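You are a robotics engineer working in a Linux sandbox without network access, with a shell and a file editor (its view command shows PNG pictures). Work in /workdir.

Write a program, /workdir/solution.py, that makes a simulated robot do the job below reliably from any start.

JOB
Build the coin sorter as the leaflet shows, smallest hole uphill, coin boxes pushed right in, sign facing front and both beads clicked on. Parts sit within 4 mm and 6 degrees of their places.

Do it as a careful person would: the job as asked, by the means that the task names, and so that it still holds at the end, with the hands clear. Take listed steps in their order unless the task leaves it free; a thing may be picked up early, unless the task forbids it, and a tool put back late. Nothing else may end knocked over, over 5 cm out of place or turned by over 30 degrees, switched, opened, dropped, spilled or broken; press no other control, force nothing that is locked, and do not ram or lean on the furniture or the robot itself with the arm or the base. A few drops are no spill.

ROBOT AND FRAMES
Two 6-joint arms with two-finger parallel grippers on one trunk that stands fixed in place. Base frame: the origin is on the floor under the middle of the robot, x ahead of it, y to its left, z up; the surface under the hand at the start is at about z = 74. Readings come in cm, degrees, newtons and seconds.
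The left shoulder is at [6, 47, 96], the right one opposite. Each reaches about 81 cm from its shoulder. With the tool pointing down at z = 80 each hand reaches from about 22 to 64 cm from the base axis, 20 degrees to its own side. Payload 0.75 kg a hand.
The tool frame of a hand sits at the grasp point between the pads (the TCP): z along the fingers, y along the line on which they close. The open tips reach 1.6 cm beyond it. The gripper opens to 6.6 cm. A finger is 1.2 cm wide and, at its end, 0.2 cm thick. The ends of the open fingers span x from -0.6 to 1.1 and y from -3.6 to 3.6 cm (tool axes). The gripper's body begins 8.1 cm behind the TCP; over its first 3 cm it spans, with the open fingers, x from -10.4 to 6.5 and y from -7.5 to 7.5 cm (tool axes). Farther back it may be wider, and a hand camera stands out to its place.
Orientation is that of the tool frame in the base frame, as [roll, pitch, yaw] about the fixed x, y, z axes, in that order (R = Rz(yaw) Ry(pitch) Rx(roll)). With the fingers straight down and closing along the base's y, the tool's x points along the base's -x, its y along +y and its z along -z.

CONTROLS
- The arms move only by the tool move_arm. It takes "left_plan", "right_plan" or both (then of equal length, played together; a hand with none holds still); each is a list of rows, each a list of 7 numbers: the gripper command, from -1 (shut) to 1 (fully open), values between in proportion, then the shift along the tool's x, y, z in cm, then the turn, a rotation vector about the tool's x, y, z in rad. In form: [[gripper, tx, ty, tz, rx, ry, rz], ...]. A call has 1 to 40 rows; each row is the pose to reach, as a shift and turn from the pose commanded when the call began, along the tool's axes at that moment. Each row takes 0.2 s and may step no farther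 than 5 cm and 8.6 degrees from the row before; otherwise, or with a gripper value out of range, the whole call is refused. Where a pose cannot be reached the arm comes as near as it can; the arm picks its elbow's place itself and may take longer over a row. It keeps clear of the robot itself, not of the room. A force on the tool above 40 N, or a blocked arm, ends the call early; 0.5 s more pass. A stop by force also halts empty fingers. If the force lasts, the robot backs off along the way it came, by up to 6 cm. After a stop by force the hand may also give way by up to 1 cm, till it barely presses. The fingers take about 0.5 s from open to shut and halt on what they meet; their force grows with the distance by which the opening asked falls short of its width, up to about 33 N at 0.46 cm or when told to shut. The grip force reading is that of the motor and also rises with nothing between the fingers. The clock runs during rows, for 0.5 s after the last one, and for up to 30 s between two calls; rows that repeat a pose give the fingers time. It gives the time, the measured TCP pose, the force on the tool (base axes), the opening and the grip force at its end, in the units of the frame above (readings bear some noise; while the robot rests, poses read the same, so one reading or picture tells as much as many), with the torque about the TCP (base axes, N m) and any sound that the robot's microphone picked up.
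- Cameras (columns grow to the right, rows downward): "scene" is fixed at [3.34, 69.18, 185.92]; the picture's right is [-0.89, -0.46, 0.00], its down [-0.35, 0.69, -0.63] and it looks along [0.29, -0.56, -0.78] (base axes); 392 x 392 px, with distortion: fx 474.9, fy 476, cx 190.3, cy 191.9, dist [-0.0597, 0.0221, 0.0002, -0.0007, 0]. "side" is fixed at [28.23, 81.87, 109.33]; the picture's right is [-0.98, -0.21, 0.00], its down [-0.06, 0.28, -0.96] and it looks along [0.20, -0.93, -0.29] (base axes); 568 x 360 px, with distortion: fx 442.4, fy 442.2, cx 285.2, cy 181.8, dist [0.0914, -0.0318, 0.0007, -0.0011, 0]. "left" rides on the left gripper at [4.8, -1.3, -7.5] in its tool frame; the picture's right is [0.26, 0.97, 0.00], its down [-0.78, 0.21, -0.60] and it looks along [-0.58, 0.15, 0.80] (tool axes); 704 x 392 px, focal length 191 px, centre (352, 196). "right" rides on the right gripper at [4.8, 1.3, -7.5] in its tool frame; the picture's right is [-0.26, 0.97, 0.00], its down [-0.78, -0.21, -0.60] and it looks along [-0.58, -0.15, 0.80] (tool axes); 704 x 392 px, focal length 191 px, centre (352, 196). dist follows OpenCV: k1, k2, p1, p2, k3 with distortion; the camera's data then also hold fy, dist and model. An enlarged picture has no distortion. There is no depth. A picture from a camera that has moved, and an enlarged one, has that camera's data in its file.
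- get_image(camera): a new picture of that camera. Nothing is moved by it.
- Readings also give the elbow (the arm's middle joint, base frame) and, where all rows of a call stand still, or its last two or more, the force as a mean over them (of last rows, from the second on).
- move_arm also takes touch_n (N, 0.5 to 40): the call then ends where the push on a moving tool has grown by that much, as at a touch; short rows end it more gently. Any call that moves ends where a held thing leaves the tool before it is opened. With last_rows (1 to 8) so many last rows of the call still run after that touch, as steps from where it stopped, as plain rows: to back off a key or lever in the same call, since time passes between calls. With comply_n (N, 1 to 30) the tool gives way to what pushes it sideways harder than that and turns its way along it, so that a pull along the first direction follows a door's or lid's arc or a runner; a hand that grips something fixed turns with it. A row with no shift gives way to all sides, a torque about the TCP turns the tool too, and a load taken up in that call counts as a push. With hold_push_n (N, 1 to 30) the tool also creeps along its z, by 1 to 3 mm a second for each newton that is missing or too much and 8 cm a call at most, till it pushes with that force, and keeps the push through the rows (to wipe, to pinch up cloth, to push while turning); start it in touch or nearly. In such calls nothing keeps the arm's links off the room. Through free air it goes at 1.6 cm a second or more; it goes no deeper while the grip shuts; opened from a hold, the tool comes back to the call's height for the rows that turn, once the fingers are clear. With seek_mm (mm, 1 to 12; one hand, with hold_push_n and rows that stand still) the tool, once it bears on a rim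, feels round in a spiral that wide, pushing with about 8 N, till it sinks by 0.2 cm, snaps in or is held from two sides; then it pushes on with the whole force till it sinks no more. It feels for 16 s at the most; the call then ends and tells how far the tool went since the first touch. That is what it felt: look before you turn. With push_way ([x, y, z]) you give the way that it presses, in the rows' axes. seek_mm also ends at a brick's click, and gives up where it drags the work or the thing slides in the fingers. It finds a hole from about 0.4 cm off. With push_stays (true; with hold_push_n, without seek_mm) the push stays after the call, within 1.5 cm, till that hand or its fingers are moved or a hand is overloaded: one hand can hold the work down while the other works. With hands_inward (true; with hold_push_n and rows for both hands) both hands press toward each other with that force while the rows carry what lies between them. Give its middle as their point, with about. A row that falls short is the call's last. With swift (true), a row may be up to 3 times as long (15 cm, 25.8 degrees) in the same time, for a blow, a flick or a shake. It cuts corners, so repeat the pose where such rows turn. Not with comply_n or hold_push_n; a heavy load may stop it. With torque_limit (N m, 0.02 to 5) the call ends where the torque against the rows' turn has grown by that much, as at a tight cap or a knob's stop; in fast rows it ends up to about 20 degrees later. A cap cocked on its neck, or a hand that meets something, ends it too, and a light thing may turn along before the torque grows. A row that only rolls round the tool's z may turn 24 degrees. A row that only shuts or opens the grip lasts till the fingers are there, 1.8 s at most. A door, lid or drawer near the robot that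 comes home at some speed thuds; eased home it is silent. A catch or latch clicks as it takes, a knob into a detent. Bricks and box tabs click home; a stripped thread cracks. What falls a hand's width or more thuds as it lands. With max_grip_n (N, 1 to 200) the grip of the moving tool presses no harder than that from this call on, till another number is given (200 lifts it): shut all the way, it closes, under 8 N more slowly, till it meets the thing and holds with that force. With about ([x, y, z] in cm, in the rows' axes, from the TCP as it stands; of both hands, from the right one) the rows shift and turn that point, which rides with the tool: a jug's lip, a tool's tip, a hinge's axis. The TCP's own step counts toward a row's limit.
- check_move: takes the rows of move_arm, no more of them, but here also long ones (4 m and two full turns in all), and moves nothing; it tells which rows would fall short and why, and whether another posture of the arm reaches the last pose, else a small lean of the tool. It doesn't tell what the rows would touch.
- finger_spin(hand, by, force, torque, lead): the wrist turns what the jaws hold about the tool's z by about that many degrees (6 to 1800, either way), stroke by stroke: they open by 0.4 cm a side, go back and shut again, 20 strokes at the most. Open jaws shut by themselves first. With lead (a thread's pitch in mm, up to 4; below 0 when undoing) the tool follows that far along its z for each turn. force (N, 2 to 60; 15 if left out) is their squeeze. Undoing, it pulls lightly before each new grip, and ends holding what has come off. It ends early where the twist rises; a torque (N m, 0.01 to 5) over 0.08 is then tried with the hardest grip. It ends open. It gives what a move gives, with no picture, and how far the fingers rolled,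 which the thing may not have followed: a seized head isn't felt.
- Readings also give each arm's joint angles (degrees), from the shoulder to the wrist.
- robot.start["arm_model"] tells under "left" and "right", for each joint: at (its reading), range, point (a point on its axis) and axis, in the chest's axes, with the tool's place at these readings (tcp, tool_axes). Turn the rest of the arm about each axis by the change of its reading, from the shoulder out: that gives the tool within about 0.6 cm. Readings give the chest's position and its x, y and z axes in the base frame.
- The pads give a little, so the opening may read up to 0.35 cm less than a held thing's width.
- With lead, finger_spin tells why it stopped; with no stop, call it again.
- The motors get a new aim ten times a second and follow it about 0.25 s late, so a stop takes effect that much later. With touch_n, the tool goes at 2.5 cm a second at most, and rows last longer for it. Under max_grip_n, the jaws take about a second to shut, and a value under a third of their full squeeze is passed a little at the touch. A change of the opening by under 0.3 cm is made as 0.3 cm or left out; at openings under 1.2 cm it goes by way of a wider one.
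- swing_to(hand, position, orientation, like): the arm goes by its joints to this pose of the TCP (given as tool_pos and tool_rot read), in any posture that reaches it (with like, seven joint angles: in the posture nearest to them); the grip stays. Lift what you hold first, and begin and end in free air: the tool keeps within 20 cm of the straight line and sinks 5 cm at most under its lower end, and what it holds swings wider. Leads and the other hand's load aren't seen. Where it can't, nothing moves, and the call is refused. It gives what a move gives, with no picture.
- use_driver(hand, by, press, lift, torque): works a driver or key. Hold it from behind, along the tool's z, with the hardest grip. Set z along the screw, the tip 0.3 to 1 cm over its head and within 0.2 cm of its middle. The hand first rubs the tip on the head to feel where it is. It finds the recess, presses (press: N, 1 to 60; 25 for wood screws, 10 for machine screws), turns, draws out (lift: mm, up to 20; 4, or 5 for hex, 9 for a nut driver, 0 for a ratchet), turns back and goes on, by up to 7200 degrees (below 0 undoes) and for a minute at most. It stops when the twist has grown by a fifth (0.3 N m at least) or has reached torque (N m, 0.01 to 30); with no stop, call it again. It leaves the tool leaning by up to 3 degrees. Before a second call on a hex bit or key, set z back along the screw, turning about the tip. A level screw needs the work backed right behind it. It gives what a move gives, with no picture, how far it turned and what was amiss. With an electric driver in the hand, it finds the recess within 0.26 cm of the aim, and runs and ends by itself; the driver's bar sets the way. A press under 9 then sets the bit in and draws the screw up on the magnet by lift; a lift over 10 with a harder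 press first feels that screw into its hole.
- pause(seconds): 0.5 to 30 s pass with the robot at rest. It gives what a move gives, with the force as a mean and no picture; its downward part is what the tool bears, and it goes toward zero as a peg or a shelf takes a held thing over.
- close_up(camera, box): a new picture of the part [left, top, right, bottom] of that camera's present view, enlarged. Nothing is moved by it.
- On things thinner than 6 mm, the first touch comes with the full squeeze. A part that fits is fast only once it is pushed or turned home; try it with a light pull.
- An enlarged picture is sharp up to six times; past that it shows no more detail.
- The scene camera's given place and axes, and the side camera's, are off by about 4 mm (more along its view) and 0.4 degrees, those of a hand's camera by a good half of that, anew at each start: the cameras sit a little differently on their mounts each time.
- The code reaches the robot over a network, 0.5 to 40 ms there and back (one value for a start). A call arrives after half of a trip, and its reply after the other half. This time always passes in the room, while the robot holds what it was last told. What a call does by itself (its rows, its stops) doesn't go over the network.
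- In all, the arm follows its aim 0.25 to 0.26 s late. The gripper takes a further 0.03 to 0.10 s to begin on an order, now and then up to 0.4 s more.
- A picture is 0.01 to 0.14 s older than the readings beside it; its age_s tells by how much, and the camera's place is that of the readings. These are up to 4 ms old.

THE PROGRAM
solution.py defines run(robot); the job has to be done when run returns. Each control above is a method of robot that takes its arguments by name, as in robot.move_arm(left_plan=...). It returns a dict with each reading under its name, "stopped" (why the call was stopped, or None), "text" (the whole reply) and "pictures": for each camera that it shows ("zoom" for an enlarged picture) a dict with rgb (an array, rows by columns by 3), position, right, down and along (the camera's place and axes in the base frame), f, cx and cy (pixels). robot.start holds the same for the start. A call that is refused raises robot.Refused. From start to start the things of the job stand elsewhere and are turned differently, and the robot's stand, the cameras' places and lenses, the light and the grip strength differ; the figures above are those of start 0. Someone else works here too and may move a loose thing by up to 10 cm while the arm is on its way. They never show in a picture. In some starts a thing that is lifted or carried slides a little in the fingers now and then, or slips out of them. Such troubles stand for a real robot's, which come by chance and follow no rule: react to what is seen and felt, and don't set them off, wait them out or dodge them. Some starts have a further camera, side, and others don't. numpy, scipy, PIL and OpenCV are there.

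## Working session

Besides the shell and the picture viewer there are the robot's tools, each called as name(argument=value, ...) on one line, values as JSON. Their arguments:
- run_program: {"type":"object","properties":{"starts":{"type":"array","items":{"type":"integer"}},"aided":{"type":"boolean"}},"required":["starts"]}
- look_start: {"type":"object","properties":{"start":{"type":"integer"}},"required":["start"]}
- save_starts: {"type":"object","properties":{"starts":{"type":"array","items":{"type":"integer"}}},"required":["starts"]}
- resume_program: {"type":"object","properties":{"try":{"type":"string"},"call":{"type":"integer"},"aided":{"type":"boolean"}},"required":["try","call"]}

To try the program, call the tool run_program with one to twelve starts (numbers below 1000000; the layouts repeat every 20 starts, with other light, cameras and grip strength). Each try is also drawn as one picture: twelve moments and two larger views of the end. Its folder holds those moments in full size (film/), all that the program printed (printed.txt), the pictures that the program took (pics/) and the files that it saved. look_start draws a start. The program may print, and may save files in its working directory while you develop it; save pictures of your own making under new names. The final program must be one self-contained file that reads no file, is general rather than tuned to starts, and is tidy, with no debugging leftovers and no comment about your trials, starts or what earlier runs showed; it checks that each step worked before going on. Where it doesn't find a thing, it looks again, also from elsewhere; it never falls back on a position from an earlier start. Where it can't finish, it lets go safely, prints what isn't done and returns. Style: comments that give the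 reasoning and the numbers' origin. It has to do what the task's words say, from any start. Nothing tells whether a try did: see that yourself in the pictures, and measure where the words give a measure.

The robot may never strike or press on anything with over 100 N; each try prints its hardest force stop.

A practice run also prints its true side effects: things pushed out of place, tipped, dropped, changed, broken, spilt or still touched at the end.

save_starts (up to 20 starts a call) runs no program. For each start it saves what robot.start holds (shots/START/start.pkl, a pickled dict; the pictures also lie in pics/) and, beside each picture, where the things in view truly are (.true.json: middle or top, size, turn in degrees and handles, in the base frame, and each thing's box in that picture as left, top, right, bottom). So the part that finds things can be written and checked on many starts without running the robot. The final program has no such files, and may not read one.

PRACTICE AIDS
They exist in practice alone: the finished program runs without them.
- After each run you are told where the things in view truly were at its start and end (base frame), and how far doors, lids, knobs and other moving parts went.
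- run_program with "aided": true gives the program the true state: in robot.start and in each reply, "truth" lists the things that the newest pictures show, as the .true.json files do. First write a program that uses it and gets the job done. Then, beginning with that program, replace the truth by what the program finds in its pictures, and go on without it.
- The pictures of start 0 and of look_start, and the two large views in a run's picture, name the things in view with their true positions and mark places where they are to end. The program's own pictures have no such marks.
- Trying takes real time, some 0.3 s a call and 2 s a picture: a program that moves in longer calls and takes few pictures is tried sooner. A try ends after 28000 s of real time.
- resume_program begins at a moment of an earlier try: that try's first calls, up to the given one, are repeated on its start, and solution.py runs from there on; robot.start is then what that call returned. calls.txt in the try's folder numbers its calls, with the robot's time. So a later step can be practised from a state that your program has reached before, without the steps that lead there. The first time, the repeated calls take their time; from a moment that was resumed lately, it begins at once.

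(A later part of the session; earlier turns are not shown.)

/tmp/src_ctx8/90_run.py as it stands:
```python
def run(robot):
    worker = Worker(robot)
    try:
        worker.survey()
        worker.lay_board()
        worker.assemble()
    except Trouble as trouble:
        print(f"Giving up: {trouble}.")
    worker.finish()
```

```bash
cd /workdir && cat src/50_scene.py
```

```text
# --------------------------------------------------------------------------------------
# The table with all that is on it: keeping clear of it, and finding it in pictures.
# --------------------------------------------------------------------------------------


class Obstacles:
    """The boxes round some frames' shapes, for distances to points."""

    def __init__(self, frames, wide_berth=()):
        boxes = [(frame.world(), low, high) for frame in frames for low, high in frame.shape.bounds]
        boxes += [(frame.world(), low - 1.5, high + 1.5) for frame in wide_berth for low, high in frame.shape.bounds]
        self.axes = np.array([T[:3, :3] for T, _, _ in boxes])
        self.middles = np.array([apply(T, (low + high) / 2) for T, low, high in boxes])
        self.halves = np.array([(high - low) / 2 for _, low, high in boxes])

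    def distances(self, points, which=slice(None)):
        beyond = np.abs((points - self.middles[which, None]) @ self.axes[which]) - self.halves[which, None]
        return norm(np.maximum(beyond, 0), axis=2) + np.minimum(beyond.max(2), 0)

    def clearance(self, points, enough=4.0):
        middle = (points.min(0) + points.max(0)) / 2
        near = self.distances(middle[None])[:, 0] < norm(points - middle, axis=1).max() + enough
        return min(self.distances(points, near).min(), enough) if near.any() else enough


def finger_skin(arm, opening):
    return np.vstack([f.shape.skin + [0, side * opening / 2, 0] for f, side in zip(arm.fingers, (-1, 1))])


def swept(arm, poses):
    """The room that a hand takes up at some poses."""
    return Obstacles([Frame("hand", None, T @ inv(arm.hand.world()) @ frame.world(), frame.shape)
                      for T in poses for frame in (arm.hand, *arm.fingers)])


def watching_pose(target, azimuth, elevation, distance, ahead):
    """The tool pose whose camera sees a target in the given direction, 'ahead' degrees ahead of the fingers' axis."""
    way = apply(turn("z", azimuth) @ turn("y", elevation), (1, 0, 0))
    return shift(*(target - distance * way)) @ turn("z", azimuth) @ turn("y", elevation + ahead - 90) @ DOWN @ shift(
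        -4.8, 0, 7.5)


class Scene:
    def __init__(self, robot):
        self.sounds = set()   # what was heard, in moves of either arm, since work on the present part began
        self.left, self.right = self.arms = Arm(robot, "left", self.sounds), Arm(robot, "right", self.sounds)
        self.left.other, self.right.other = self.right, self.left
        # Until they are found, the trays and the board are put in the middle of the part of the table where each
        # is searched for: ahead of the left arm, of the robot's middle and of the right arm.
        self.left_tray = Frame("left tray", None, shift(47, 20, TABLE), left_tray_shape())
        self.right_tray = Frame("right tray", None, shift(40, -40, TABLE), right_tray_shape())
        self.board = Frame("board", None, shift(50, -10, TABLE + BOARD), board_shape())
        self.parts = kit(self.left_tray, self.right_tray, self.board)
        self.boxes = [part for part in self.parts if part.how.kind == "box"]
        # The robot's own stand, and the back of the table from 5 cm behind the left tray, where the leaflet leans.
        self.room = [Frame("table", None, None, plain_block((18, 120), (-120, 120), (0, TABLE))),
                     Frame("stand", None, None, plain_block((-30, 18), (-70, 70), (79.5, 83.3))),
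                     Frame("back", self.left_tray, None, plain_block((21.5, 60), (-50, 20), (0, 12))),
                     Frame("back", self.left_tray, None, plain_block((26, 60), (-50, 20), (12, 30)))]

    def things(self):
        return [self.left_tray, self.right_tray, self.board, *self.parts]

    def on(self, support):
        return [thing for thing in self.things() if support in thing.chain()]

    # ---- moving among things

    def obstacles(self, arm, but=None, other_arm=True):
        frames = [thing for thing in self.things() if thing is not but and arm.hand not in thing.chain()]
        other = [arm.other.hand, *arm.other.fingers, *arm.other.links] if other_arm else []
        return Obstacles(frames + self.room, other)

    def travel(self, arm, goal, may_ask=True):
        """Takes the hand, with what it holds, to a true pose: up and back as far as need be, across, and down.

        may_ask: where the way is tight, the other arm may be parked first.
        """
        end = arm.joints_for(goal)
        if not arm.chain.easy(end):
            raise Trouble(f"the {arm.name} arm cannot reach")
        obstacles, start = self.obstacles(arm), arm.hand.world()
        skins = [arm.hand.shape.skin, finger_skin(arm, arm.opening)]
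        if arm.held:
            skins.append(apply(inv(start) @ arm.held.world(), arm.held.shape.skin))
        skin = np.vstack(skins)
        ends = [(apply(T, skin), obstacles.clearance(apply(T, skin))) for T in (start, goal)]

        def length(a, b):
            return 45 * norm((a - b)[:3]) + 20 * norm((a - b)[3:])   # about the hand's way in cm

        def shortfall(a, b):
            """3 cm of room are wanted, except near the ends, where there may not be so much."""
            worst = 0
            for q in np.linspace(a, b, int(length(a, b) / 2.5) + 2):
                points = apply(arm.true_pose(q), skin)
                wanted = min([3.0] + [room - 0.3 + 0.2 * norm(points - at, axis=1).max() for at, room in ends])
                worst = max(worst, wanted - obstacles.clearance(points))
            return worst

        def waypoints(T, q):
            inward = np.r_[(arm.chain.shoulder - T[:3, 3])[:2], 0]
            found = [(q, 0)]
            for up, back in ((4, 0), (9, 0), (3, 8), (9, 6), (15, 3), (15, 12), (21, 8), (21, 18)):
                above = shift(*(back * inward / norm(inward) + [0, 0, up])) @ T
                via = arm.joints_for(above, q) if arm.chain.stretch(above) < STRETCH else None
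                if arm.chain.easy(via):
                    found.append((via, shortfall(q, via)))
            return found

        best = shortfall(arm.q, end), [end]
        if best[0] > 0:
            routes = itertools.product(waypoints(start, arm.q), waypoints(goal, end))
            for (a, bad_a), (b, bad_b) in sorted(routes, key=lambda r: length(arm.q, r[0][0]) + length(
                    r[0][0], r[1][0]) + length(r[1][0], end)):
                if max(bad_a, bad_b) < best[0]:
                    best = min(best, (max(bad_a, bad_b, shortfall(a, b)), [a, b, end]), key=lambda found: found[0])
        if best[0] > 1 and may_ask and not arm.other.held:
            self.park(arm.other, may_ask=False)
            return self.travel(arm, goal, may_ask=False)
        if best[0] > 2:
            raise Trouble(f"the {arm.name} arm finds no free way")
        # Each leg starts and ends slowly, since the arm follows a quarter of a second late and would cut corners.
        path = []
        for a, b in zip([arm.q] + best[1], best[1]):
            if length(a, b) > 0:
                count = int(length(a, b) / 2.6) + 3
                path += [a + (b - a) * (1 - np.cos(np.pi * k / count)) / 2 for k in range(1, count + 1)]
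        arm.follow(path or [end], learn=0.8)

    def park(self, arm, may_ask=True):
        """Takes a hand back toward its shoulder, high above its tray."""
        self.travel(arm, grip_pose((34, 33 * arm.side, TABLE + 27), 15, -10 * arm.side), may_ask)

    def make_way(self, arm, poses):
        """Parks the other hand if it is near any of this hand's coming poses."""
        other = arm.other
        skin = apply(other.hand.world(), np.vstack([other.hand.shape.skin, finger_skin(other, other.opening)]))
        if swept(arm, poses).clearance(skin, 6) < 6:
            self.park(other)

    def station(self, arm, target, azimuths, elevations, distances, ahead, keep_off=None, visible=()):
        """The first pose with a view of the target that a hand can take with room to spare, or None.

        keep_off: the room that the other hand is going to need. visible: points that nothing may hide.
        """
        obstacles, things = self.obstacles(arm), self.obstacles(arm.other, other_arm=False)
        skin = np.vstack([arm.hand.shape.skin, finger_skin(arm, OPENING)])
        for distance, elevation, azimuth in itertools.product(distances, elevations, azimuths):
            T = watching_pose(target, azimuth, elevation, distance, ahead)
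            points, lens = apply(T, skin), (T @ arm.camera.local)[:3, 3]
            rays = [point + np.arange(2, distance)[:, None] * (lens - point) / distance for point in visible]
            if (arm.chain.stretch(T) < STRETCH - 2 and obstacles.clearance(points) >= 4
                    and (keep_off is None or keep_off.clearance(points, 7) >= 7)
                    and all(things.clearance(ray) > 0.5 and keep_off.clearance(ray) > 0.3 for ray in rays)
                    and arm.chain.easy(arm.joints_for(T))):
                return T
        return None

    def stand_at(self, arm, station):
        if norm(difference(station, arm.hand.world()) / slack(2, 5)) > 1:
            self.travel(arm, station)
        if not arm.held and arm.grip < 1:
            arm.set_opening(OPENING)

    # ---- looking

    def sight(self, arm, counted, points=None, margin=0.0):
        """A new picture, with all that may hide things in it and the things whose edges count."""
        drawn = self.things() + arm.fingers + [arm.other.hand, *arm.other.fingers, *arm.other.links]
        return arm.picture(points, margin), drawn, counted

    def kept(self, arm, sights):
        """Hangs a hand's sights on a stand-in for it, so that the hand may move on. Gives the stand-in."""
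        stand_in = Frame("stand-in", None, arm.hand.world())
        for view, drawn, _ in sights:
            view.camera = Frame("camera", stand_in, arm.camera.local)
            drawn[:] = [Frame(f.name, stand_in, f.local, f.shape) if f in arm.fingers else f for f in drawn]
        return stand_in

    def bearing(self, arm, support, sight):
        """Finds a hand's true pose from its picture of a tray or the board with what stands on it."""
        strange, things = arm.strangeness(), self.on(support)
        sights = [(*sight[:2], things)]
        # A hand that has stood still since it was last sighted is where it was; any change is then the support's.
        hand = slack(0.2 + 0.7 * strange, 0.4 + 2 * strange) if strange > 0.02 else slack(0.06, 0.12)

        def borne_out(fit):
            """The share of the edges that are seen, leaving out the loose part that fits worst: it may be gone."""
            loose = [[thing for thing in things if thing is not part] for part in things[1:] if part.loose()]
            return max(fit.agreement(some)[0] for some in [things] + loose)

        # The trays and the board lie loose, and each part that is drawn out or set in may shift them a little.
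        fit = Fit(sights, {arm.hand: hand, support: slack((0.15, 0.15, 0), (0, 0, 0.4))})
        if strange > 0.3 or borne_out(fit.refine()) < 0.68:
            fit.undo()
            fit.search([arm.hand])
        share = borne_out(fit)
        if fit.agreement()[1] > 150 and (share < 0.6 or fit.surprise() > 25):
            # That explains the picture badly: something may have given the support a shove.
            self.report("bearing doubtful", fit)
            found = arm.hand.local.copy(), support.local.copy()
            fit.undo()
            shoved = Fit(sights, {arm.hand: hand, support: slack((1.5, 1.5, 0), (0, 0, 5))})
            if borne_out(shoved.search([support, arm.hand], count=5000)) > share - 0.02:
                fit = shoved
            else:
                arm.hand.local, support.local = found
        self.report("bearing", fit)
        if borne_out(fit) < 0.52 or fit.agreement()[1] < 40 or fit.surprise() > 25:
            fit.undo()
            raise Trouble(f"the {support.name} is not where it was")
        arm.sighted()

    def overviews(self, arm, middle):
        """Takes a hand to one view of a place on the table after another, yielding at each."""
        outward = np.arctan2(*(middle - arm.chain.shoulder)[1::-1]) / DEG
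        for azimuth, elevation, distance in ((0.5, 58, 36), (1, 50, 42), (0, 68, 40), (0.5, 45, 34)):
            azimuths = azimuth * outward * np.array([1, 0.5, 1.5])
            station = self.station(arm, middle, azimuths, (elevation, elevation + 8), [distance], 14)
            if station is not None:
                self.stand_at(arm, station)
                yield

    def find_support(self, arm, support, spread, turned=5):
        """Searches the table for a tray or the board, within about so many cm and degrees of where it is taken to be."""
        expected, things = support.local, self.on(support)
        for _ in self.overviews(arm, apply(expected, support.shape.middle)):
            sight = arm.picture(), things + arm.fingers, things
            hand, doubt, finds = arm.hand.local, 0.4 + 0.6 * arm.strangeness(), []
            free = {support: slack((spread, spread, 0), (0, 0, turned)), arm.hand: slack(doubt, 2.4 * doubt)}
            # A search goes by the edges that are in view from where it starts, so it is started from several places.
            for x, y in itertools.product((0, -spread, spread), repeat=2):
                support.local, arm.hand.local = shift(x, y) @ expected, hand
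                fit = Fit([sight], free).search([support, arm.hand], count=8000, keep=5)
                self.report("find " + support.name, fit)
                share, total = fit.agreement()
                finds.append((share * (total > 100), support.local, arm.hand.local))
                if finds[-1][0] > 0.72:
                    break
            share, support.local, arm.hand.local = max(finds, key=lambda find: find[0])
            if share > 0.55:   # a right fit shows 0.7 to 0.9 of its edges, a wrong one about 0.4
                return arm.sighted()
            support.local, arm.hand.local = expected, hand
        raise Trouble(f"the {support.name} was not found")

    def is_seen(self, part, fit, least):
        """Whether a fit's last picture shows at least such a share of a part's edges and, on a tray, its colour."""
        share, total = fit.agreement([part])
        coloured = not (part.paint and part.loose()) or fit.sights[-1][0].paint_of(part) == part.paint
        return bool(share >= least and total > 8 and coloured)

    def way_round(self, part, fit):
        """Whether what tells a part's front from its back is where a fit has it; None if that is not in view."""
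        if part.how.kind == "sign":
            front, back = (fit.sights[-1][0].lettered(part, face) for face in ("front", "back"))
            return front if back is None else not back
        share, total = fit.agreement([part], {"box": "wood", "ramp": "dark"}.get(part.how.kind))   # the tab, the holes
        dbg("   mark", part.name, round(share, 2), round(total))
        return bool(share > 0.5) if total > 15 else None

    def lies_there(self, arm, part):
        """Whether a picture bears out how a loose part is taken to lie; None if it does not show which way round."""
        sight = self.sight(arm, self.on(part.parent), apply(part.world(), part.shape.points), 5)
        fit = Fit([sight], {arm.hand: slack(0.2, 0.4), part: slack((0.2, 0.2, 0.03), (0.5, 0.5, 2))}).refine(8)
        self.report("stock " + part.name, fit)
        verdict = self.is_seen(part, fit, 0.62) and self.way_round(part, fit)
        fit.undo()
        return verdict

    def search_round(self, part, sight):
        """Searches a picture for a loose part, turned in any way and moved by up to the 10 cm that are stated."""
        others = Obstacles([other for other in self.on(part.parent)[1:] if other is not part])
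        before, middle, finds = part.local, part.shape.middle, []

        def plausible():
            body = apply(part.world(), np.vstack([part.shape.skin, middle]))
            return (self.is_seen(part, fit, 0.55) and others.clearance(body) > -0.3
                    and self.way_round(part, fit) is not False)

        for angle in range(0, 360 // len(part.how.turns), 30):
            part.local = before @ shift(*middle) @ turn("z", angle) @ shift(*-middle)
            fit = Fit([sight], {part: slack((5, 5, 0.05), (0.3, 0.3, 12))})
            share, total = fit.search([part], plausible, count=12000, keep=10).agreement()
            self.report("find %s %d" % (part.name, angle), fit)
            if plausible():
                finds.append(((self.way_round(part, fit) is True, (share - 0.25) * total), part.local))
        part.lay(replace(part.spot, local=max(finds, key=lambda find: find[0])[1] if finds else before))
        return bool(finds)

    def find_loose(self, arm, part):
        """Looks for a part that lay on a tray, from one place after another."""
        for _ in self.overviews(arm, apply(part.world(), part.shape.middle)):
            sight = self.sight(arm, [part], apply(part.world(), part.shape.points), 11)
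            self.bearing(arm, part.parent, sight)
            if self.lies_there(arm, part) or self.search_round(part, sight):
                return
        raise Trouble(f"the {part.name} was not found")

    def take_stock(self, arm, tray):
        """Sees how each loose part lies on a tray that the hand has just found, and searches for those in doubt."""
        for part in [part for part in self.on(tray)[1:] if part.loose() and not self.lies_there(arm, part)]:
            with suppress(Trouble):   # it may be hidden by a neighbour, and is looked for again when its turn comes
                self.find_loose(arm, part)

    def survey(self):
        for arm in self.arms:
            raised = shift(z=max(0, TABLE + 28 - arm.hand.world()[2, 3])) @ arm.hand.world()   # well above the posts
            if arm.chain.stretch(raised) < STRETCH:
                arm.move(raised, step=2, learn=0.8)
            if not (arm.find_camera() or arm.find_camera()):
                print(f"The {arm.name} camera does not show its fingers well; going by its stated place.")
        # Both arms see the board, which ties together what each finds on its own side.
        self.find_support(self.right, self.right_tray, 7)
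        self.take_stock(self.right, self.right_tray)
        self.find_support(self.right, self.board, 7)
        self.find_support(self.left, self.board, 0.3, 0.7)
        self.find_support(self.left, self.left_tray, 7)
        self.take_stock(self.left, self.left_tray)
```

```bash
cd /workdir && cat src/20_shapes.py src/60_steps.py src/90_run.py src/head.txt
```

```text
# --------------------------------------------------------------------------------------
# The kit, as the leaflet names it. Its sizes are measured from enlarged pictures of the parts.
# On the board, x points to the back, y to the left (uphill), and z starts at its top face.
# --------------------------------------------------------------------------------------

TABLE = 74.0                  # height of the table, from the robot's description
CARD = 0.6                    # wall, ribs and rails are cut from card this thick
SLOT = 0.68                   # width of the slots and notches that take it
TAB = 1.27                    # length of the tabs
PITCH = 5.2                   # from rib to rib
TILT = 10.0                   # slope of the ramp in degrees
SLOPE = np.tan(TILT * DEG)
NOTCH = 1.8                   # depth of the notches in ribs and rails
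BOARD = 1.65                  # height of the board's top face; the board is 1.4 thick
WALL_X, RAIL_X, POST_X, POST_Y = 5.05, 2.9, 6.9, 7.5
SEAT_Y, SEAT_Z = 10.6, 5.82   # the block's seat on a rail, from the top of the rail's middle notch
COLLAR, POST_LENGTH, SIGN_HEIGHT = 13.78, 19.5, 4.4
PEG = 0.8                     # length of the thinner peg at a post's top, which takes the bead
BEAD_HEIGHT = 1.8
FLOOR = 0.4                   # of the trays


def rib_y(k):
    return (2 - k) * PITCH


def rib_top(k):
    return 9.72 + SLOPE * rib_y(k)


def mirrored(half):
    return half + [(-u, v) for u, v in half[::-1]]


def tab_outline(middle, length):
    a, b = around(middle, length)
    return [(a, 0), (a, 0.5 - TAB), (a + 0.3, -TAB), (b - 0.3, -TAB), (b, 0.5 - TAB), (b, 0)]


def board_shape():
    slots = [rectangle(around(0, 5.1), around(rib_y(k), SLOT)) for k in range(5)]
    slots += [rectangle(around(WALL_X, SLOT), around(y, 3.1)) for y in (-5, 5)]
    shape = Shape().block((-6, 8.2), (-12.5, 12.5), (-1.4, 0), "wood", holes=slots)
    for y in (-POST_Y, POST_Y):
        shape.block(around(POST_X, 2.2), around(y, 2.2), (0, 3.4), "wood", holes=[circle(POST_X, y, 0.43, 12)])
    return shape.done()


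def wall_shape():
    outline = tab_outline(-5, 3) + tab_outline(5, 3) + [(10.7, 0), (10.7, 5.03), (-10.7, 5.03), (-10.7, 0)]
    return Shape().prism(outline, "x", *around(0, CARD), "card", "flute").done()


def rib_shape(k):
    """Rib k from the left. Four have a bed for the ramp between two lugs; the last has a raised stop instead."""
    top, (inner, outer) = rib_top(k), around(RAIL_X, SLOT)
    half = [(4.6, 0), (4.6, top), (outer + 0.2, top), (outer, top - 0.3), (outer, top - NOTCH), (inner, top - NOTCH),
            (inner, top - 0.3), (inner - 0.2, top)]
    half += [(2.1, top), (1.96, top - 0.3), (1.96, top - 1)] if k < 4 else [(2.0, top), (1.6, top + 0.82)]
    outline = tab_outline(0, 5) + mirrored(half)
    return Shape().prism([(z, x) for x, z in outline], "y", *around(0, CARD), "card", "flute").done()


def ramp_shape():
    holes = [circle(0, 6.25 - 5.27 * k, 0.79 + 0.22 * k) for k in range(4)]
    return Shape().block((-1.9, 1.9), (-11.8, 11.8), (0, 0.9), "white", "flute", holes=holes).done()


def rail_shape():
    """The origin is at the top of the middle notch."""
    def lower(y, lift=0.0):
        return y, SLOPE * y - NOTCH + lift

    outline = [lower(-11.8, 6.02), lower(6.2, 6.02), (7.4, 6.52), (8.23, 6.52), (8.33, SEAT_Z), (12.86, SEAT_Z),
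               (12.97, 6.52), (13.5, 6.52), lower(13.5)]
    for y in map(rib_y, range(5)):
        outline += [lower(y + 0.66), lower(y + 0.36, 0.47), (y + 0.36, SLOPE * y), (y - 0.36, SLOPE * y),
                    lower(y - 0.36, 0.47), lower(y - 0.66)]
    return Shape().prism(outline + [lower(-11.8)], "x", *around(0, CARD), "teal", "flute").done()


def block_shape():
    slot = rectangle((-1.58, 1.58), (-0.18, 0.18))
    shape = Shape().block((-3.2, 3.2), (-2.2, 2.2), (0.6, 2.4), "orange", "flute", holes=[slot])
    return shape.block((-2.5, 2.5), (-2.2, 2.2), (0, 0.6), "flute").done()


def box_shape():
    hollow = rectangle((-4.0, 4.2), (-1.85, 1.85))
    shape = Shape().block((-4.3, 4.5), (-2.15, 2.15), (0.15, 3.4), "paint", holes=[hollow], inner="paint")
    shape.block((-4.3, 4.5), (-2.15, 2.15), (0, 0.15), "paint")
    return shape.block((-6.3, -4.3), (-0.89, 0.89), (0.85, 2.6), "wood").done()


def post_shape():
    profile = [(0.26, 0), (0.4, 0.3), (0.4, COLLAR - 1), (0.8, COLLAR - 1), (0.8, COLLAR), (0.4, COLLAR),
               (0.4, POST_LENGTH - PEG), (0.25, POST_LENGTH - PEG + 0.01), (0.25, 19.1), (0.1, POST_LENGTH)]
    return Shape().turned(profile, "wood", 16).done()


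def sign_shape():
    holes = [circle(0, y, 0.49, 12) for y in (-POST_Y, POST_Y)]
    shape = Shape().block((-0.8, 0.8), (-9.5, 9.5), (0, SIGN_HEIGHT), "wood", holes=holes)
    for x, face in ((-0.8, "front"), (0.8, "back")):   # where the lettering is, and where it would be on the back
        shape.block(around(x, 0.02), (-8, 8), (1.2, SIGN_HEIGHT - 1), face, seen=False)
    return shape.done()


def bead_shape():
    return Shape().turned([(0.9, 0), (0.9, 1.5), (0.8, 1.71), (0.6, BEAD_HEIGHT)], "paint").done()


def tray_shape(x, holders):
    inside = (x[0] + 0.4, x[1] - 0.4), (-13.6, 13.6)
    shape = Shape().block(x, (-14, 14), (0, 0.7), "tray", holes=[rectangle(*inside)], inner="tray")
    shape.bounds.clear()   # the rim's box would fill the tray, and the rim is too low to be in the way
    shape.block(*inside, (0, FLOOR), "tray", seen=False)
    for x, y, top in holders:
        shape.block(x, y, (FLOOR, top), "tray")
    return shape.done()


def left_tray_shape():
    return tray_shape((-16.35, 16.35), [(around(11, 7), around(0, 24), 0.6 + TAB)])


def right_tray_shape():
    return tray_shape((-9, 23.5), [(around(0, 2), around(0, 16), 0.6 + TAB),
                                   (around(13, 9), around(-11.25, CARD), 4.6), (around(13, 9), around(9.55, CARD), 7.7),
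                                   (around(20.5, 2.2), around(-5, 2.2), 3.8), (around(20.5, 2.2), around(5, 2.2), 3.8)])


def finger_shape(side):
    """In tool axes, from the finger's inner face. The tapered end is exact; the rest is a little too large."""
    def own(points):
        return (np.array(points) * [1, side, 1])[::side]

    shape = Shape().loft(own([(-2.03, 0.5, -3.6), (1.87, 0.46, -3.6), (1.87, 2.56, -3.6), (-2.03, 2.36, -3.6)]),
                         own([(-0.12, -0.045, 1.6), (0.88, -0.045, 1.6), (0.88, 0.1, 1.6), (-0.12, 0.1, 1.6)]), "finger")
    for outline in ([(1.9, -3.3), (2.6, -4.0), (2.85, -4.9), (2.6, -5.7), (2.1, -6.1)],
                    [(-2.1, -3.4), (1.9, -3.4), (-3, -6), (2.1, -6), (-3, -9), (2.1, -9)]):
        shape.hull(own([(x, y, z) for x, z in outline for y in (0.4, 2.7)]), "finger")
    return shape.done()


def hand_shape(camera_y):
    """The gripper's body in tool axes: the bar that the fingers run on, the wrist, the camera and the far bracket."""
    shape = Shape().block((-4, 3.5), (-7.5, 7.5), (-11, -8.1), "arm", seen=False)
    shape.block((-3.2, 3.2), (-4, 4), (-23, -11), "arm", seen=False)
    shape.block((3.9, 6.5), around(camera_y, 2.6), (-10.3, -7), "arm", seen=False)
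    bracket = [(-10.9, -10.7), (-12, -13.2), (-7.5, -15.2), (-3, -14.5), (-3, -12.6)]
    return shape.hull(np.array([(x, y, z) for x, z in bracket for y in (-2.3, 2.3)]), "arm").done()


def plain_block(x, y, z):
    return Shape().block(x, y, z, "arm", seen=False).done()
# --------------------------------------------------------------------------------------
# Choosing the arm, the grip and, where neither arm reaches both ends, a place to pass a part on.
# --------------------------------------------------------------------------------------

RELAY = 8.0   # what it costs to set a part down on its way, on the scale of end_cost()
BACK = 6.0    # the hand looks from this far back along its fingers before it takes hold, and after it has let go


@dataclass
class Plan:
    arm: Arm
    how: Handling
    grip: np.ndarray      # the tool's pose in the part's frame
    source: Spot          # both are turned to the side of the part that is taken for its front
    target: Spot
    cost: float


class Planner(Scene):
    def end_cost(self, arm, how, obstacles, spot, grip):
        """What speaks against holding a part so at one end of its way; infinite if it cannot be done."""
        hold = spot.world() @ grip
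        poses = hold, hold @ shift(z=-BACK), shift(*spot.outward(spot.engage + 0.5)) @ hold, spot.stop() @ hold
        if max(arm.chain.stretch(T) for T in poses) > STRETCH + 1.5:
            return np.inf
        fingers = finger_skin(arm, min(how.width + how.gap, OPENING))
        between = [*poses, hold @ shift(z=-BACK / 2), shift(*spot.outward(spot.engage / 2)) @ hold]
        finger_room = min(obstacles.clearance(apply(T, fingers)) for T in between)
        body_room = min(obstacles.clearance(apply(T, arm.hand.shape.skin)) for T in between)
        if finger_room < 0.1 or body_room < 0.6:
            return np.inf
        first = arm.joints_for(hold)
        postures = [first] + [arm.joints_for(T, first) for T in poses[1:] if first is not None]
        if not all(arm.chain.easy(q) for q in postures):
            return np.inf
        stretch = max(arm.chain.stretch(arm.chain.forward(q)[0]) for q in postures)
        if stretch > STRETCH:
            return np.inf
        bend = min(q[4] for q in postures) / DEG
        # The weights make any one of these, at its limit, count about as much as a relay.
        return (0.15 * max(0, stretch - 53) ** 2 + 8 * max(0, stretch - 58.6) + 8 * max(0, 0.6 - finger_room)
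                + 2 * max(0, 2.2 - body_room) ** 2 + 0.1 * max(0, 30 - bend))

    def plan(self, arm, part, how, source, target):
        """The best way for one arm to bring a part from one spot to another, or None."""
        obstacles, best = self.obstacles(arm, but=part, other_arm=False), None
        body = Obstacles([Frame("body", shape=arm.hand.shape)])

        def best_side(spot, grip):
            return min(((self.end_cost(arm, how, obstacles, spot.turned(t), grip), spot.turned(t)) for t in how.turns),
                       key=lambda option: option[0])

        for (i, point), (j, lean) in itertools.product(enumerate(how.points), enumerate(how.leans)):
            grip, liking = grip_pose(point, lean, how.yaw), 1.0 * i + 0.3 * j
            if best and liking >= best.cost or body.clearance(apply(inv(grip), part.shape.skin)) < 0.5:
                continue
            take = best_side(source, grip)
            if take[0] < np.inf:
                put = best_side(target, grip)
                if liking + take[0] + put[0] < (best.cost if best else np.inf):
                    best = Plan(arm, how, grip, take[1], put[1], liking + take[0] + put[0])
        return best

    def plans(self, part, hows, source, target):
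        found = (self.plan(arm, part, how, source, target) for arm in self.arms for how in hows)
        return sorted(filter(None, found), key=lambda plan: plan.cost)

    def rests(self, part, here, awkward):
        """Free spots where a part may be left, for the other arm or for another grip; more if it lies awkwardly."""
        kind = part.how.kind
        alike = [other for other in self.parts if other.how.kind == kind]
        spots = [other.home for other in alike if other is not part and kind in ("rib", "box")]
        if kind == "box":   # the tray has 9 cm of room in front of the boxes
            spots += [replace(other.packed, local=shift(-nearer) @ other.packed.local)
                      for nearer in ((0, 3, 6, 9) if awkward else (0,)) for other in alike]
        elif awkward and part.loose():
            spots.append(part.packed)
        if kind == "bead":
            spots.append(Spot(self.board, shift(0, SEAT_Y + 1.2, rib_top(2) - NOTCH + SEAT_Z + 1.8)))   # on the block
        others = Obstacles([other for other in self.parts if other is not part and (other in alike or other.loose())]
                           + self.room[1:])
        return [spot for spot in spots if norm(difference(spot.world(), here.world()) / slack(1, 10)) > 1
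                and others.clearance(apply(spot.world(), part.shape.skin)) > 0.3]

    def route(self, part, here, awkward=False):
        """The cost and the first leg of the cheapest way home from a spot: straight there or by way of one rest.

        awkward: one more rest may come first, and a spare grip may bring the part there.
        """
        direct = self.plans(part, part.hows[:1], here, part.home)
        best = (direct[0].cost, direct[0]) if direct else (np.inf, None)
        for rest in self.rests(part, here, awkward) if best[0] > RELAY else ():
            for first in self.plans(part, part.hows if awkward else part.hows[:1], here, rest)[:1]:
                if first.cost + RELAY >= best[0]:
                    continue
                onward = ([self.route(part, rest)[0]] if awkward else
                          [plan.cost for plan in self.plans(part, part.hows[:1], rest, part.home)])
                best = min(best, (first.cost + RELAY + min(onward, default=np.inf), first), key=lambda way: way[0])
        return best

    def next_leg(self, part):
        """The plan that brings a part home, or else to a rest from which an arm can."""
        here = replace(part.spot, local=part.local)
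        plan = self.route(part, here)[1]
        if not plan and part.loose():
            plan = self.route(part, here, awkward=True)[1]
        if not plan:
            raise Trouble(f"no arm can bring the {part.name} to its place")
        return plan

    def righting_leg(self, box):
        """The plan that turns a box's tab to the front if it points elsewhere, or None."""
        if norm(difference(box.local, box.packed.local)[3:]) < 30 * DEG:
            return None
        here = replace(box.spot, local=box.local)
        plans = [plan for rest in self.rests(box, here, True) if rest.support is box.parent
                 for plan in self.plans(box, box.hows, here, rest)]
        return min(plans, key=lambda plan: plan.cost + 0.3 * norm((plan.target.local - box.packed.local)[:3, 3]),
                   default=None)

    def rehearse(self, place):
        """What the whole build would cost with the board at a place; infinite if it cannot be done there."""
        board, before = self.board.local, [(part, part.spot, part.local) for part in self.parts]
        self.board.local, cost = place, 0
        try:
            for tray in (self.left_tray, self.right_tray):
                if Obstacles([tray]).clearance(apply(place @ shift(z=-1), self.board.shape.skin)) < 0.8:
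                    return np.inf
            for part in self.parts:
                while not same_place(part.spot, part.home):
                    plan = self.next_leg(part)
                    cost += plan.cost
                    part.lay(plan.target)
            return cost
        except Trouble:
            return np.inf
        finally:
            self.board.local = board
            for part, spot, local in before:
                part.parent, part.spot, part.local = spot.support, spot, local

    def best_board_place(self):
        """Where the board should lie, or None if it is well where it is.

        Only at about 48 cm ahead do the arms reach its back and still have room to push the boxes in at its front.
        """
        x, y, z = self.board.local[:3, 3]
        places = [None] * int(abs(x - 48) < 2) + [shift(ahead, y + left, z) for ahead, left in (
            (48, 0), (47, 0), (48.5, -2.5), (49.2, -1.8), (48, 1.5), (46, 0), (49.2, 0))]
        costs = []
        for place in places:
            costs.append(self.rehearse(self.board.local if place is None else place) + 10 * (place is not None))
            dbg("rehearsed", None if place is None else place[:2, 3], costs[-1])
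            if costs[-1] < 105:   # with every part within easy reach, the build costs 70 to 90
                break
        return places[int(np.argmin(costs))]


def same_place(a, b):
    return a.support is b.support and norm((a.local - b.local)[:3, 3]) < 0.1
def run(robot):
    worker = Worker(robot)
    try:
        worker.survey()
        worker.prepare()
        worker.assemble()
    except Trouble as trouble:
        print(f"Giving up: {trouble}.")
    worker.finish()
"""Builds the coin sorter from its kit, in the leaflet's order.

The arms' readings are off by millimetres and degrees, while the slots leave under a millimetre of play. So all that
matters is measured with the hand cameras: the edges of models of the kit are fitted to their pictures. One hand
carries a part, the other watches it go in, and each part is looked at again once it has been let go. What does not go
in is lined up anew; what is not where it was is searched for.
"""
```

```bash
cd /workdir && cat src/30_vision.py
```

```text
# --------------------------------------------------------------------------------------
# Seeing: a tree of frames carries shapes and cameras; the free ones are moved until the
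# shapes' edges lie on the edges in the pictures.
# --------------------------------------------------------------------------------------


# Brightness and two colour differences of log RGB, scaled so that both kinds of step count alike.
OPPONENT = np.array([[1 / 3, 1 / 3, 1 / 3], [1, -1, 0], [0.577, 0.577, -1.155]], np.float32)
HUES = {"red": 5, "yellow": 42, "green": 100, "blue": 216}   # of the paints, in degrees, measured in pictures
RANDOM = np.random.default_rng(0)


class Frame:
    """A pose relative to a parent frame, perhaps with a shape."""

    def __init__(self, name, parent=None, local=None, shape=None):
        self.name, self.parent, self.shape = name, parent, shape
        self.local = np.eye(4) if local is None else local.copy()

    def world(self):
        return self.local if self.parent is None else self.parent.world() @ self.local

    def chain(self):
        return [self] + (self.parent.chain() if self.parent else [])

    def put(self, world_pose):
        self.local = world_pose.copy() if self.parent is None else inv(self.parent.world()) @ world_pose


def slack(cm, degrees):
    """Standard deviations of a pose along and about its own axes; each argument is one number or three."""
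    return np.r_[np.broadcast_to(cm, 3), np.broadcast_to(degrees, 3) * DEG] + 1e-5


class View:
    """One picture, with the frame of the camera that took it (x right, y down, z ahead)."""

    NEAR = 0.8   # nothing nearer to the lens than this is drawn

    def __init__(self, rgb, f, cx, cy, camera):
        self.rgb, self.f, self.camera = rgb, f, camera
        self.centre = np.array([cx, cy]) - 0.5   # pixel centres lie at half numbers
        self.height, self.width = rgb.shape[:2]
        self.colour = cv2.GaussianBlur(rgb.astype(np.float32), (0, 0), 0.6)
        self.maps = {}

    def project(self, points):
        return self.centre + self.f * points[..., :2] / np.maximum(points[..., 2:], 1e-3)

    def pixel_of(self, world_points):
        return self.project(apply(inv(self.camera.world()), world_points))

    def rays(self, pixels):
        return np.concatenate([(pixels - self.centre) / self.f, np.ones(pixels.shape[:-1] + (1,))], -1)

    def inside(self, pixels, margin=0):
        return np.all((pixels >= margin) & (pixels <= [self.width - 1 - margin, self.height - 1 - margin]), -1)

    def sample(self, image, pixels):
        flat = pixels.reshape(len(pixels), -1, 2).astype(np.float32)
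        values = cv2.remap(image, flat[..., 0], flat[..., 1], cv2.INTER_LINEAR, borderMode=cv2.BORDER_REPLICATE)
        return values.reshape(pixels.shape[:-1] + image.shape[2:])

    def clipped(self, loop):
        if loop[:, 2].min() >= self.NEAR:
            return loop
        out = []
        for a, b in zip(loop, np.roll(loop, -1, axis=0)):
            if a[2] >= self.NEAR:
                out.append(a)
            if (a[2] >= self.NEAR) != (b[2] >= self.NEAR):
                out.append(a + (b - a) * (self.NEAR - a[2]) / (b[2] - a[2]))
        return np.array(out).reshape(-1, 3)

    def render(self, frames):
        """Notes for each pixel the nearest face (0: none), and for each face its plane, material and owner."""
        self.face_at = np.zeros((self.height, self.width), np.int32)
        nearness = np.zeros((self.height, self.width), np.float32)
        planes, self.face_material, self.face_owner = [np.zeros(3)], ["none"], [None]
        u = ((np.arange(self.width) - self.centre[0]) / self.f).astype(np.float32)
        v = ((np.arange(self.height) - self.centre[1]) / self.f).astype(np.float32)
        to_camera = inv(self.camera.world())
        for frame in frames:
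            shape, T = frame.shape, to_camera @ frame.world()
            points, normals = apply(T, shape.points), shape.normals @ T[:3, :3].T
            pixels, in_front = self.project(points), points[:, 2].min() >= self.NEAR
            if points[:, 2].max() < self.NEAR or in_front and (
                    np.any(pixels.max(0) < 0) or np.any(pixels.min(0) > [self.width, self.height])):
                continue
            offsets = np.sum(normals * apply(T, shape.anchors), 1)
            for k in np.flatnonzero(offsets < -1e-3):
                loops, material = shape.faces[k]
                loops = [pixels[loop] if in_front else self.project(self.clipped(points[loop])) for loop in loops]
                if len(loops[0]) < 3:
                    continue
                x0, y0 = np.maximum(loops[0].min(0), 0).astype(int)
                x1, y1 = np.minimum(loops[0].max(0) + 2, [self.width, self.height]).astype(int)
                if x1 <= x0 or y1 <= y0:
                    continue
                mask = np.zeros((y1 - y0, x1 - x0), np.uint8)
                cv2.fillPoly(mask, [np.rint((p - [x0, y0]) * 16).astype(np.int32) for p in loops if len(p)], 1, 8, 4)
                a, b, c = plane = normals[k] / offsets[k]
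                near = np.float32(a) * u[x0:x1] + (np.float32(b) * v[y0:y1, None] + np.float32(c))
                np.minimum(near, 1 / max(points[shape.faces[k][0][0], 2].min(), self.NEAR), out=near)
                wins = (mask > 0) & (near > nearness[y0:y1, x0:x1])
                nearness[y0:y1, x0:x1][wins] = near[wins]
                self.face_at[y0:y1, x0:x1][wins] = len(planes)
                planes.append(plane)
                self.face_material.append(material)
                self.face_owner.append(frame)
        self.face_plane, self.face_material = np.array(planes), np.array(self.face_material)

    def faces_at(self, pixels):
        x, y = np.rint(pixels).astype(int).T
        return self.face_at[np.clip(y, 0, self.height - 1), np.clip(x, 0, self.width - 1)]

    def pixels_of(self, frame, material):
        """The picture's colours where render() drew a frame's faces of one material."""
        chosen = np.array([owner is frame for owner in self.face_owner]) & (self.face_material == material)
        return self.rgb[chosen[self.face_at]]

    def lettered(self, frame, material):
        """Whether these faces bear dark lettering; None if too little of them is in view."""
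        pixels = self.pixels_of(frame, material).sum(1)
        if len(pixels) < 300:
            return None
        return bool(np.percentile(pixels, 5) < 0.75 * np.median(pixels))   # the letters measure 0.3 to 0.5

    def paint_of(self, frame):
        """The name of the colour of a frame's painted faces, or None."""
        pixels = self.pixels_of(frame, "paint")
        if len(pixels) < 30:
            return None
        hue, saturation, _ = colorsys.rgb_to_hsv(*np.median(pixels, 0))
        nearest = max(HUES, key=lambda name: np.cos((360 * hue - HUES[name]) * DEG))
        return nearest if saturation > 0.3 else None   # the grey trays stay under 0.25, the paints over 0.4

    def edge_points(self, frame, spacing=4.0):
        """Points on the visible edges of a frame's shape, after render()."""
        shape, T = frame.shape, inv(self.camera.world()) @ frame.world()
        facing = np.sum((shape.normals @ T[:3, :3].T) * apply(T, shape.anchors), 1) < 0
        front = facing[shape.edge_faces].sum(1)
        edges = np.flatnonzero((front == 1) | (front == 2) & shape.edge_sharp)
        ends = apply(T, shape.points)[shape.edge_ends[edges]]
        keep = ends[:, :, 2].min(1) > self.NEAR
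        edges, ends = edges[keep], ends[keep]
        span = np.diff(self.project(ends), axis=1)[:, 0]
        length = norm(span, axis=1)
        counts = np.minimum(length / spacing + edges * 0.618 % 1, 150).astype(int)   # short edges take turns
        which = np.repeat(np.arange(len(edges)), counts)
        along = (np.arange(len(which)) - np.repeat(np.cumsum(counts) - counts, counts) + 0.5) / counts[which]
        depth = ends[which, :, 2]
        along = along * depth[:, 0] / (along * depth[:, 0] + (1 - along) * depth[:, 1])
        points = ends[which, 0] + along[:, None] * (ends[which, 1] - ends[which, 0])
        pixels = self.project(points)
        tangent = span[which] / length[which, None]
        normal = tangent @ np.array([[0.0, 1.0], [-1.0, 0.0]])
        keep = self.inside(pixels, 3) & (points[:, 2] > 3.5)   # nearer to the lens, a hair's breadth is many pixels
        # A point is dropped where a face on either side of it lies in front of it.
        rays, sides = self.rays(pixels), []
        depth = points[:, 2] - np.where(shape.edge_sharp[edges[which]], 0.12, 0.6)
        for step in (-1.6 * normal, 1.6 * normal, -2.5 * tangent, 2.5 * tangent):
            sides.append(self.faces_at(pixels + step))
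            keep &= np.sum(self.face_plane[sides[-1]] * rays, 1) * depth < 1
        unit = self.face_plane / np.maximum(norm(self.face_plane, axis=1, keepdims=True), 1e-9)
        materials = self.face_material[np.stack(sides[:2], 1)]
        alike = materials[:, 0] == materials[:, 1]
        keep &= ~alike | (np.sum(unit[sides[0]] * unit[sides[1]], 1) < 0.9)
        keep &= np.any(materials != "dark", 1) & np.any(materials != "none", 1)
        return Edges(frame, apply(inv(T), points[keep]), normal[keep], materials[keep], np.where(alike, 0.4, 1)[keep])

    def edge_candidates(self, edges, reach):
        """Looks across each edge point for steps of colour. Gives the places (px) and strengths of the best four."""
        pixels = self.pixel_of(apply(edges.frame.world(), edges.points))
        steps = np.arange(-reach - 3, reach + 4.0)
        tangent = edges.normal @ np.array([[0.0, -1.0], [1.0, 0.0]])
        spots = (pixels[:, None, None] + steps[:, None, None] * edges.normal[:, None, None]
                 + np.array([-1.5, 0, 1.5])[:, None] * tangent[:, None, None])
        plain = self.sample(self.colour, spots).mean(2)
        profile = np.log(plain + 25)
        strength = norm((plain[:, 2:] - plain[:, :-2]) @ OPPONENT.T, axis=2)
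        before, here, after = strength[:, 1:-3], strength[:, 2:-2], strength[:, 3:-1]
        peak = (here > before) & (here >= after)
        offsets = steps[3:-3] + np.clip(0.5 * (before - after) / np.minimum(before - 2 * here + after, -1e-6), -.5, .5)
        # Steps of under 0.04 in the logarithm are grain; from 0.25 on a step counts in full.
        contrast = norm((profile[:, 4:-2] - profile[:, 2:-4]) @ OPPONENT.T, axis=2)
        quality = peak * np.clip((contrast - 0.04) / 0.2, 0, 1) ** 0.7
        best = np.argsort(-quality, 1)[:, :4]
        across = np.sum(pixels * edges.normal, 1)[:, None]
        return across + np.take_along_axis(offsets, best, 1), np.take_along_axis(quality, best, 1)

    def edge_maps(self, spread):
        """For eight directions, how clear an edge lies within spread px of each pixel; nearer ones count more."""
        if not self.maps:
            logs = np.log(self.colour + 25)
            logs = cv2.transform(logs, OPPONENT)
            gx, gy = (cv2.Sobel(logs, cv2.CV_32F, *d, scale=0.25) for d in ((1, 0), (0, 1)))
            xx, xy, yy = (cv2.GaussianBlur((a * b).sum(2), (3, 3), 0.6) for a, b in ((gx, gx), (gx, gy), (gy, gy)))
            angle = 0.5 * np.arctan2(2 * xy, xx - yy)
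            clear = np.clip((np.sqrt(np.sqrt((xx - yy) ** 2 + 4 * xy ** 2)) - 0.05) / 0.2, 0, 1)
            self.maps[0] = np.array([clear * np.maximum(np.cos(2 * (angle - np.float32(k * np.pi / 8))), 0) ** 4
                                     for k in range(8)])
        if spread not in self.maps:
            disc = cv2.getStructuringElement(cv2.MORPH_ELLIPSE, (2 * (spread // 2) + 1,) * 2)
            near = np.array([cv2.GaussianBlur(cv2.dilate(m, disc), (0, 0), spread / 2.5) for m in self.maps[0]])
            # In clutter every direction answers; that proves nothing.
            self.maps[spread] = near - 0.7 * near.mean(0)
        return self.maps[spread]


@dataclass
class Edges:
    """The edge points of one frame in one view."""
    frame: Frame
    points: np.ndarray      # in the frame
    normal: np.ndarray      # the direction across the edge in the picture
    materials: np.ndarray   # on both sides
    weight: np.ndarray      # less where both sides are of one material, for such an edge is faint


def pose_jacobian(frame, world_points):
    """How world points move when the frame is shifted along and turned about its own axes."""
    T = frame.world()
    R = T[:3, :3]
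    J = np.empty((len(world_points), 3, 6))
    J[:, :, :3] = R
    for k in range(3):
        J[:, :, 3 + k] = np.cross(R[:, k], world_points - T[:3, 3])
    return J


class Fit:
    """Fits free frames to pictures.

    sights: (view, frames that are drawn in it, those of them whose edges count).
    free: {frame: slack}; each is held by that much to its present pose, or to the one given in centres.
    """

    def __init__(self, sights, free, centres=None):
        self.sights, self.free = sights, list(free)
        self.prior = [(centres or {}).get(frame, frame.local).copy() for frame in self.free]
        self.stiffness = 1 / np.concatenate([free[frame] for frame in self.free]) ** 2
        self.groups, self.support = [], []

    def draw(self):
        self.groups = []
        for view, drawn, counted in self.sights:
            view.render(drawn)
            for frame in counted:
                edges = view.edge_points(frame)
                if len(edges.points):
                    self.groups.append((view, edges))

    def departure(self):
        return np.concatenate([to_twist(inv(T) @ frame.local) for T, frame in zip(self.prior, self.free)])

    def surprise(self):
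        """The sum of squares of how far the free frames have moved, in units of their slack."""
        return self.stiffness @ self.departure() ** 2

    def linearised(self, view, edges):
        """Where the edge points lie across their edges (px), and how that changes with the free frames."""
        points = apply(edges.frame.world(), edges.points)
        C = view.camera.world()
        seen = apply(inv(C), points)
        across = np.sum(view.project(seen) * edges.normal, 1)
        slope = np.c_[edges.normal, -np.sum(edges.normal * seen[:, :2], 1) / seen[:, 2]] * view.f / seen[:, 2:]
        slope = slope @ C[:3, :3].T
        J = np.zeros((len(points), 6 * len(self.free)))
        moves_thing, moves_camera = edges.frame.chain(), view.camera.chain()
        for k, frame in enumerate(self.free):
            sign = (frame in moves_thing) - (frame in moves_camera)
            if sign:
                J[:, 6 * k:6 * k + 6] = sign * np.einsum("ni,nij->nj", slope, pose_jacobian(frame, points))
        return across, J

    def settle(self, reach, widths):
        """Finds edges within reach px, then pulls the frames to them, heeding ever nearer ones only."""
        found = [view.edge_candidates(edges, reach) for view, edges in self.groups]
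        for width in widths:
            H, g = np.diag(self.stiffness), -self.stiffness * self.departure()
            self.support = []
            for (view, edges), (places, quality) in zip(self.groups, found):
                across, J = self.linearised(view, edges)
                gaps = places - across[:, None]
                belief = quality * np.exp(-0.5 * (gaps / width) ** 2)
                share = belief / (belief.sum(1, keepdims=True) + 0.15)
                # Neighbouring points err together, so about four of them count as one measurement.
                weight = edges.weight / (4 * max(width, 0.7) ** 2)
                H += J.T @ (J * (weight * share.sum(1))[:, None])
                g += J.T @ (weight * np.sum(share * gaps, 1))
                self.support.append((edges, np.max(quality * np.exp(-0.5 * (gaps / 1.2) ** 2), 1)))
            step = np.linalg.solve(H, g)
            for k, frame in enumerate(self.free):
                frame.local = frame.local @ from_twist(step[6 * k:6 * k + 6])

    def refine(self, reach=6):
        self.draw()
        self.settle(reach, np.geomspace(reach / 2, 1.5, 6))
        self.draw()
        self.settle(3, (1.3, 1.0, 0.8, 0.7, 0.7))
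        return self

    def guesses(self, frames, count=2500, keep=3):
        """Samples poses of some free frames within their slack and narrows in on the best few."""
        self.draw()
        columns = np.concatenate([6 * self.free.index(f) + np.arange(6) for f in frames])
        sigma = self.stiffness[columns] ** -0.5
        total = sum(len(edges.points) for _, edges in self.groups)
        if not total:
            return []
        probes = []
        for view, edges in self.groups:
            pick = RANDOM.random(len(edges.points)) < 350 / total
            if pick.any():
                bins = np.rint(np.arctan2(edges.normal[pick, 1], edges.normal[pick, 0]) * 8 / np.pi).astype(int) % 8
                probes.append((view, edges.frame, edges.points[pick], bins, edges.weight[pick]))

        def poses(frame, moved):
            local = moved.get(frame, frame.local[None])
            return local if frame.parent is None else poses(frame.parent, moved) @ local

        def locals_at(twists):
            moved = {}
            for k, frame in enumerate(frames):
                step = np.tile(np.eye(4), (len(twists), 1, 1))
                step[:, :3, :3] = Rotation.from_rotvec(twists[:, 6 * k + 3:6 * k + 6]).as_matrix()
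                step[:, :3, 3] = twists[:, 6 * k:6 * k + 3]
                moved[frame] = frame.local @ step
            return moved

        def pixels_at(twists):
            moved = locals_at(twists)
            for view, frame, points, bins, weight in probes:
                T = (inv(poses(view.camera, moved)) @ poses(frame, moved)).astype(np.float32)
                seen = points.astype(np.float32) @ T[:, :3, :3].transpose(0, 2, 1) + T[:, None, :3, 3]
                yield view, np.broadcast_to(view.project(seen), (len(twists), len(points), 2)), bins, weight

        def scores(twists, spread):
            value = 0
            for view, pixels, bins, weight in pixels_at(twists):
                x, y = np.clip(pixels + 0.5, 0, [view.width - 1, view.height - 1]).astype(int).transpose(2, 0, 1)
                value = value + (view.edge_maps(spread)[bins, y, x] * view.inside(pixels, 1)) @ weight
            return value / min(total, 350) - 0.002 * np.sum((twists / sigma) ** 2, 1)

        # How far the picture moves with each coordinate: steps are then scaled to move it by a given amount.
        unit = np.concatenate([p for _, p, _, _ in pixels_at(np.r_[[0 * sigma], np.diag(sigma * 0.01)])], 1)
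        motion = (unit[1:] - unit[0]).reshape(len(sigma), -1) * 100
        metric = motion @ motion.T / unit.shape[1]

        def best_distinct(twists, value, apart, number):
            chosen = []
            for k in np.argsort(-value)[:600]:
                gaps = (twists[chosen] - twists[k]) / sigma
                if np.all(np.sum(gaps @ metric * gaps, 1) > apart ** 2):
                    chosen.append(k)
                    if len(chosen) == number:
                        break
            return twists[chosen]

        # The farther the picture may be off, the more blurred are the edges that the first samples are scored on.
        off = np.sqrt(np.trace(metric))
        rounds = (21, 11, 5) if off > 35 else (11, 5, 3) if off > 12 else (5, 3)
        twists = RANDOM.standard_normal((count, len(sigma))) * sigma * 1.2
        twists[0] = 0
        value = scores(twists, rounds[0])
        for spread in (rounds[0], *rounds, rounds[-1]):
            leaders = best_distinct(twists, value, spread, 12)
            root = np.linalg.cholesky(inv(np.eye(len(sigma)) * 2 + metric / (0.45 * spread) ** 2))
            twists = np.repeat(leaders, 60, 0)
            twists += RANDOM.standard_normal(twists.shape) @ root.T * sigma * (np.arange(len(twists)) % 60 > 0)[:, None]
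            value = scores(twists, spread)
        leaders = best_distinct(twists, value, 4, keep)
        moved = locals_at(leaders)
        return [{frame: moved[frame][k] for frame in frames} for k in range(len(leaders))]

    def search(self, frames, plausible=lambda: True, **how):
        """Refines from where things are and from the best guesses, and keeps what the pictures bear out best."""
        start, best = [frame.local.copy() for frame in self.free], None
        for guess in [{}] + self.guesses(frames, **how):
            for frame, local in zip(self.free, start):
                frame.local = guess.get(frame, local).copy()
            share, total = self.refine().agreement()
            merit = plausible(), (share - 0.25) * total - self.surprise()
            if best is None or merit > best[0]:
                best = merit, [frame.local.copy() for frame in self.free], self.support
        _, found, self.support = best
        for frame, local in zip(self.free, found):
            frame.local = local
        self.draw()
        return self

    def undo(self):
        for frame, local in zip(self.free, self.prior):
            frame.local = local.copy()

    def agreement(self, frames=None, material=None):
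        """The share (0..1) of the expected edges that the pictures show, and how many points were expected.

        It may be confined to some frames, and to the edges along one material.
        """
        found = expected = 0
        for edges, hits in self.support:
            if frames is None or edges.frame in frames:
                weight = edges.weight * (np.any(edges.materials == material, 1) if material else 1)
                found, expected = found + weight @ hits, expected + weight.sum()
        return found / max(expected, 1), expected
```

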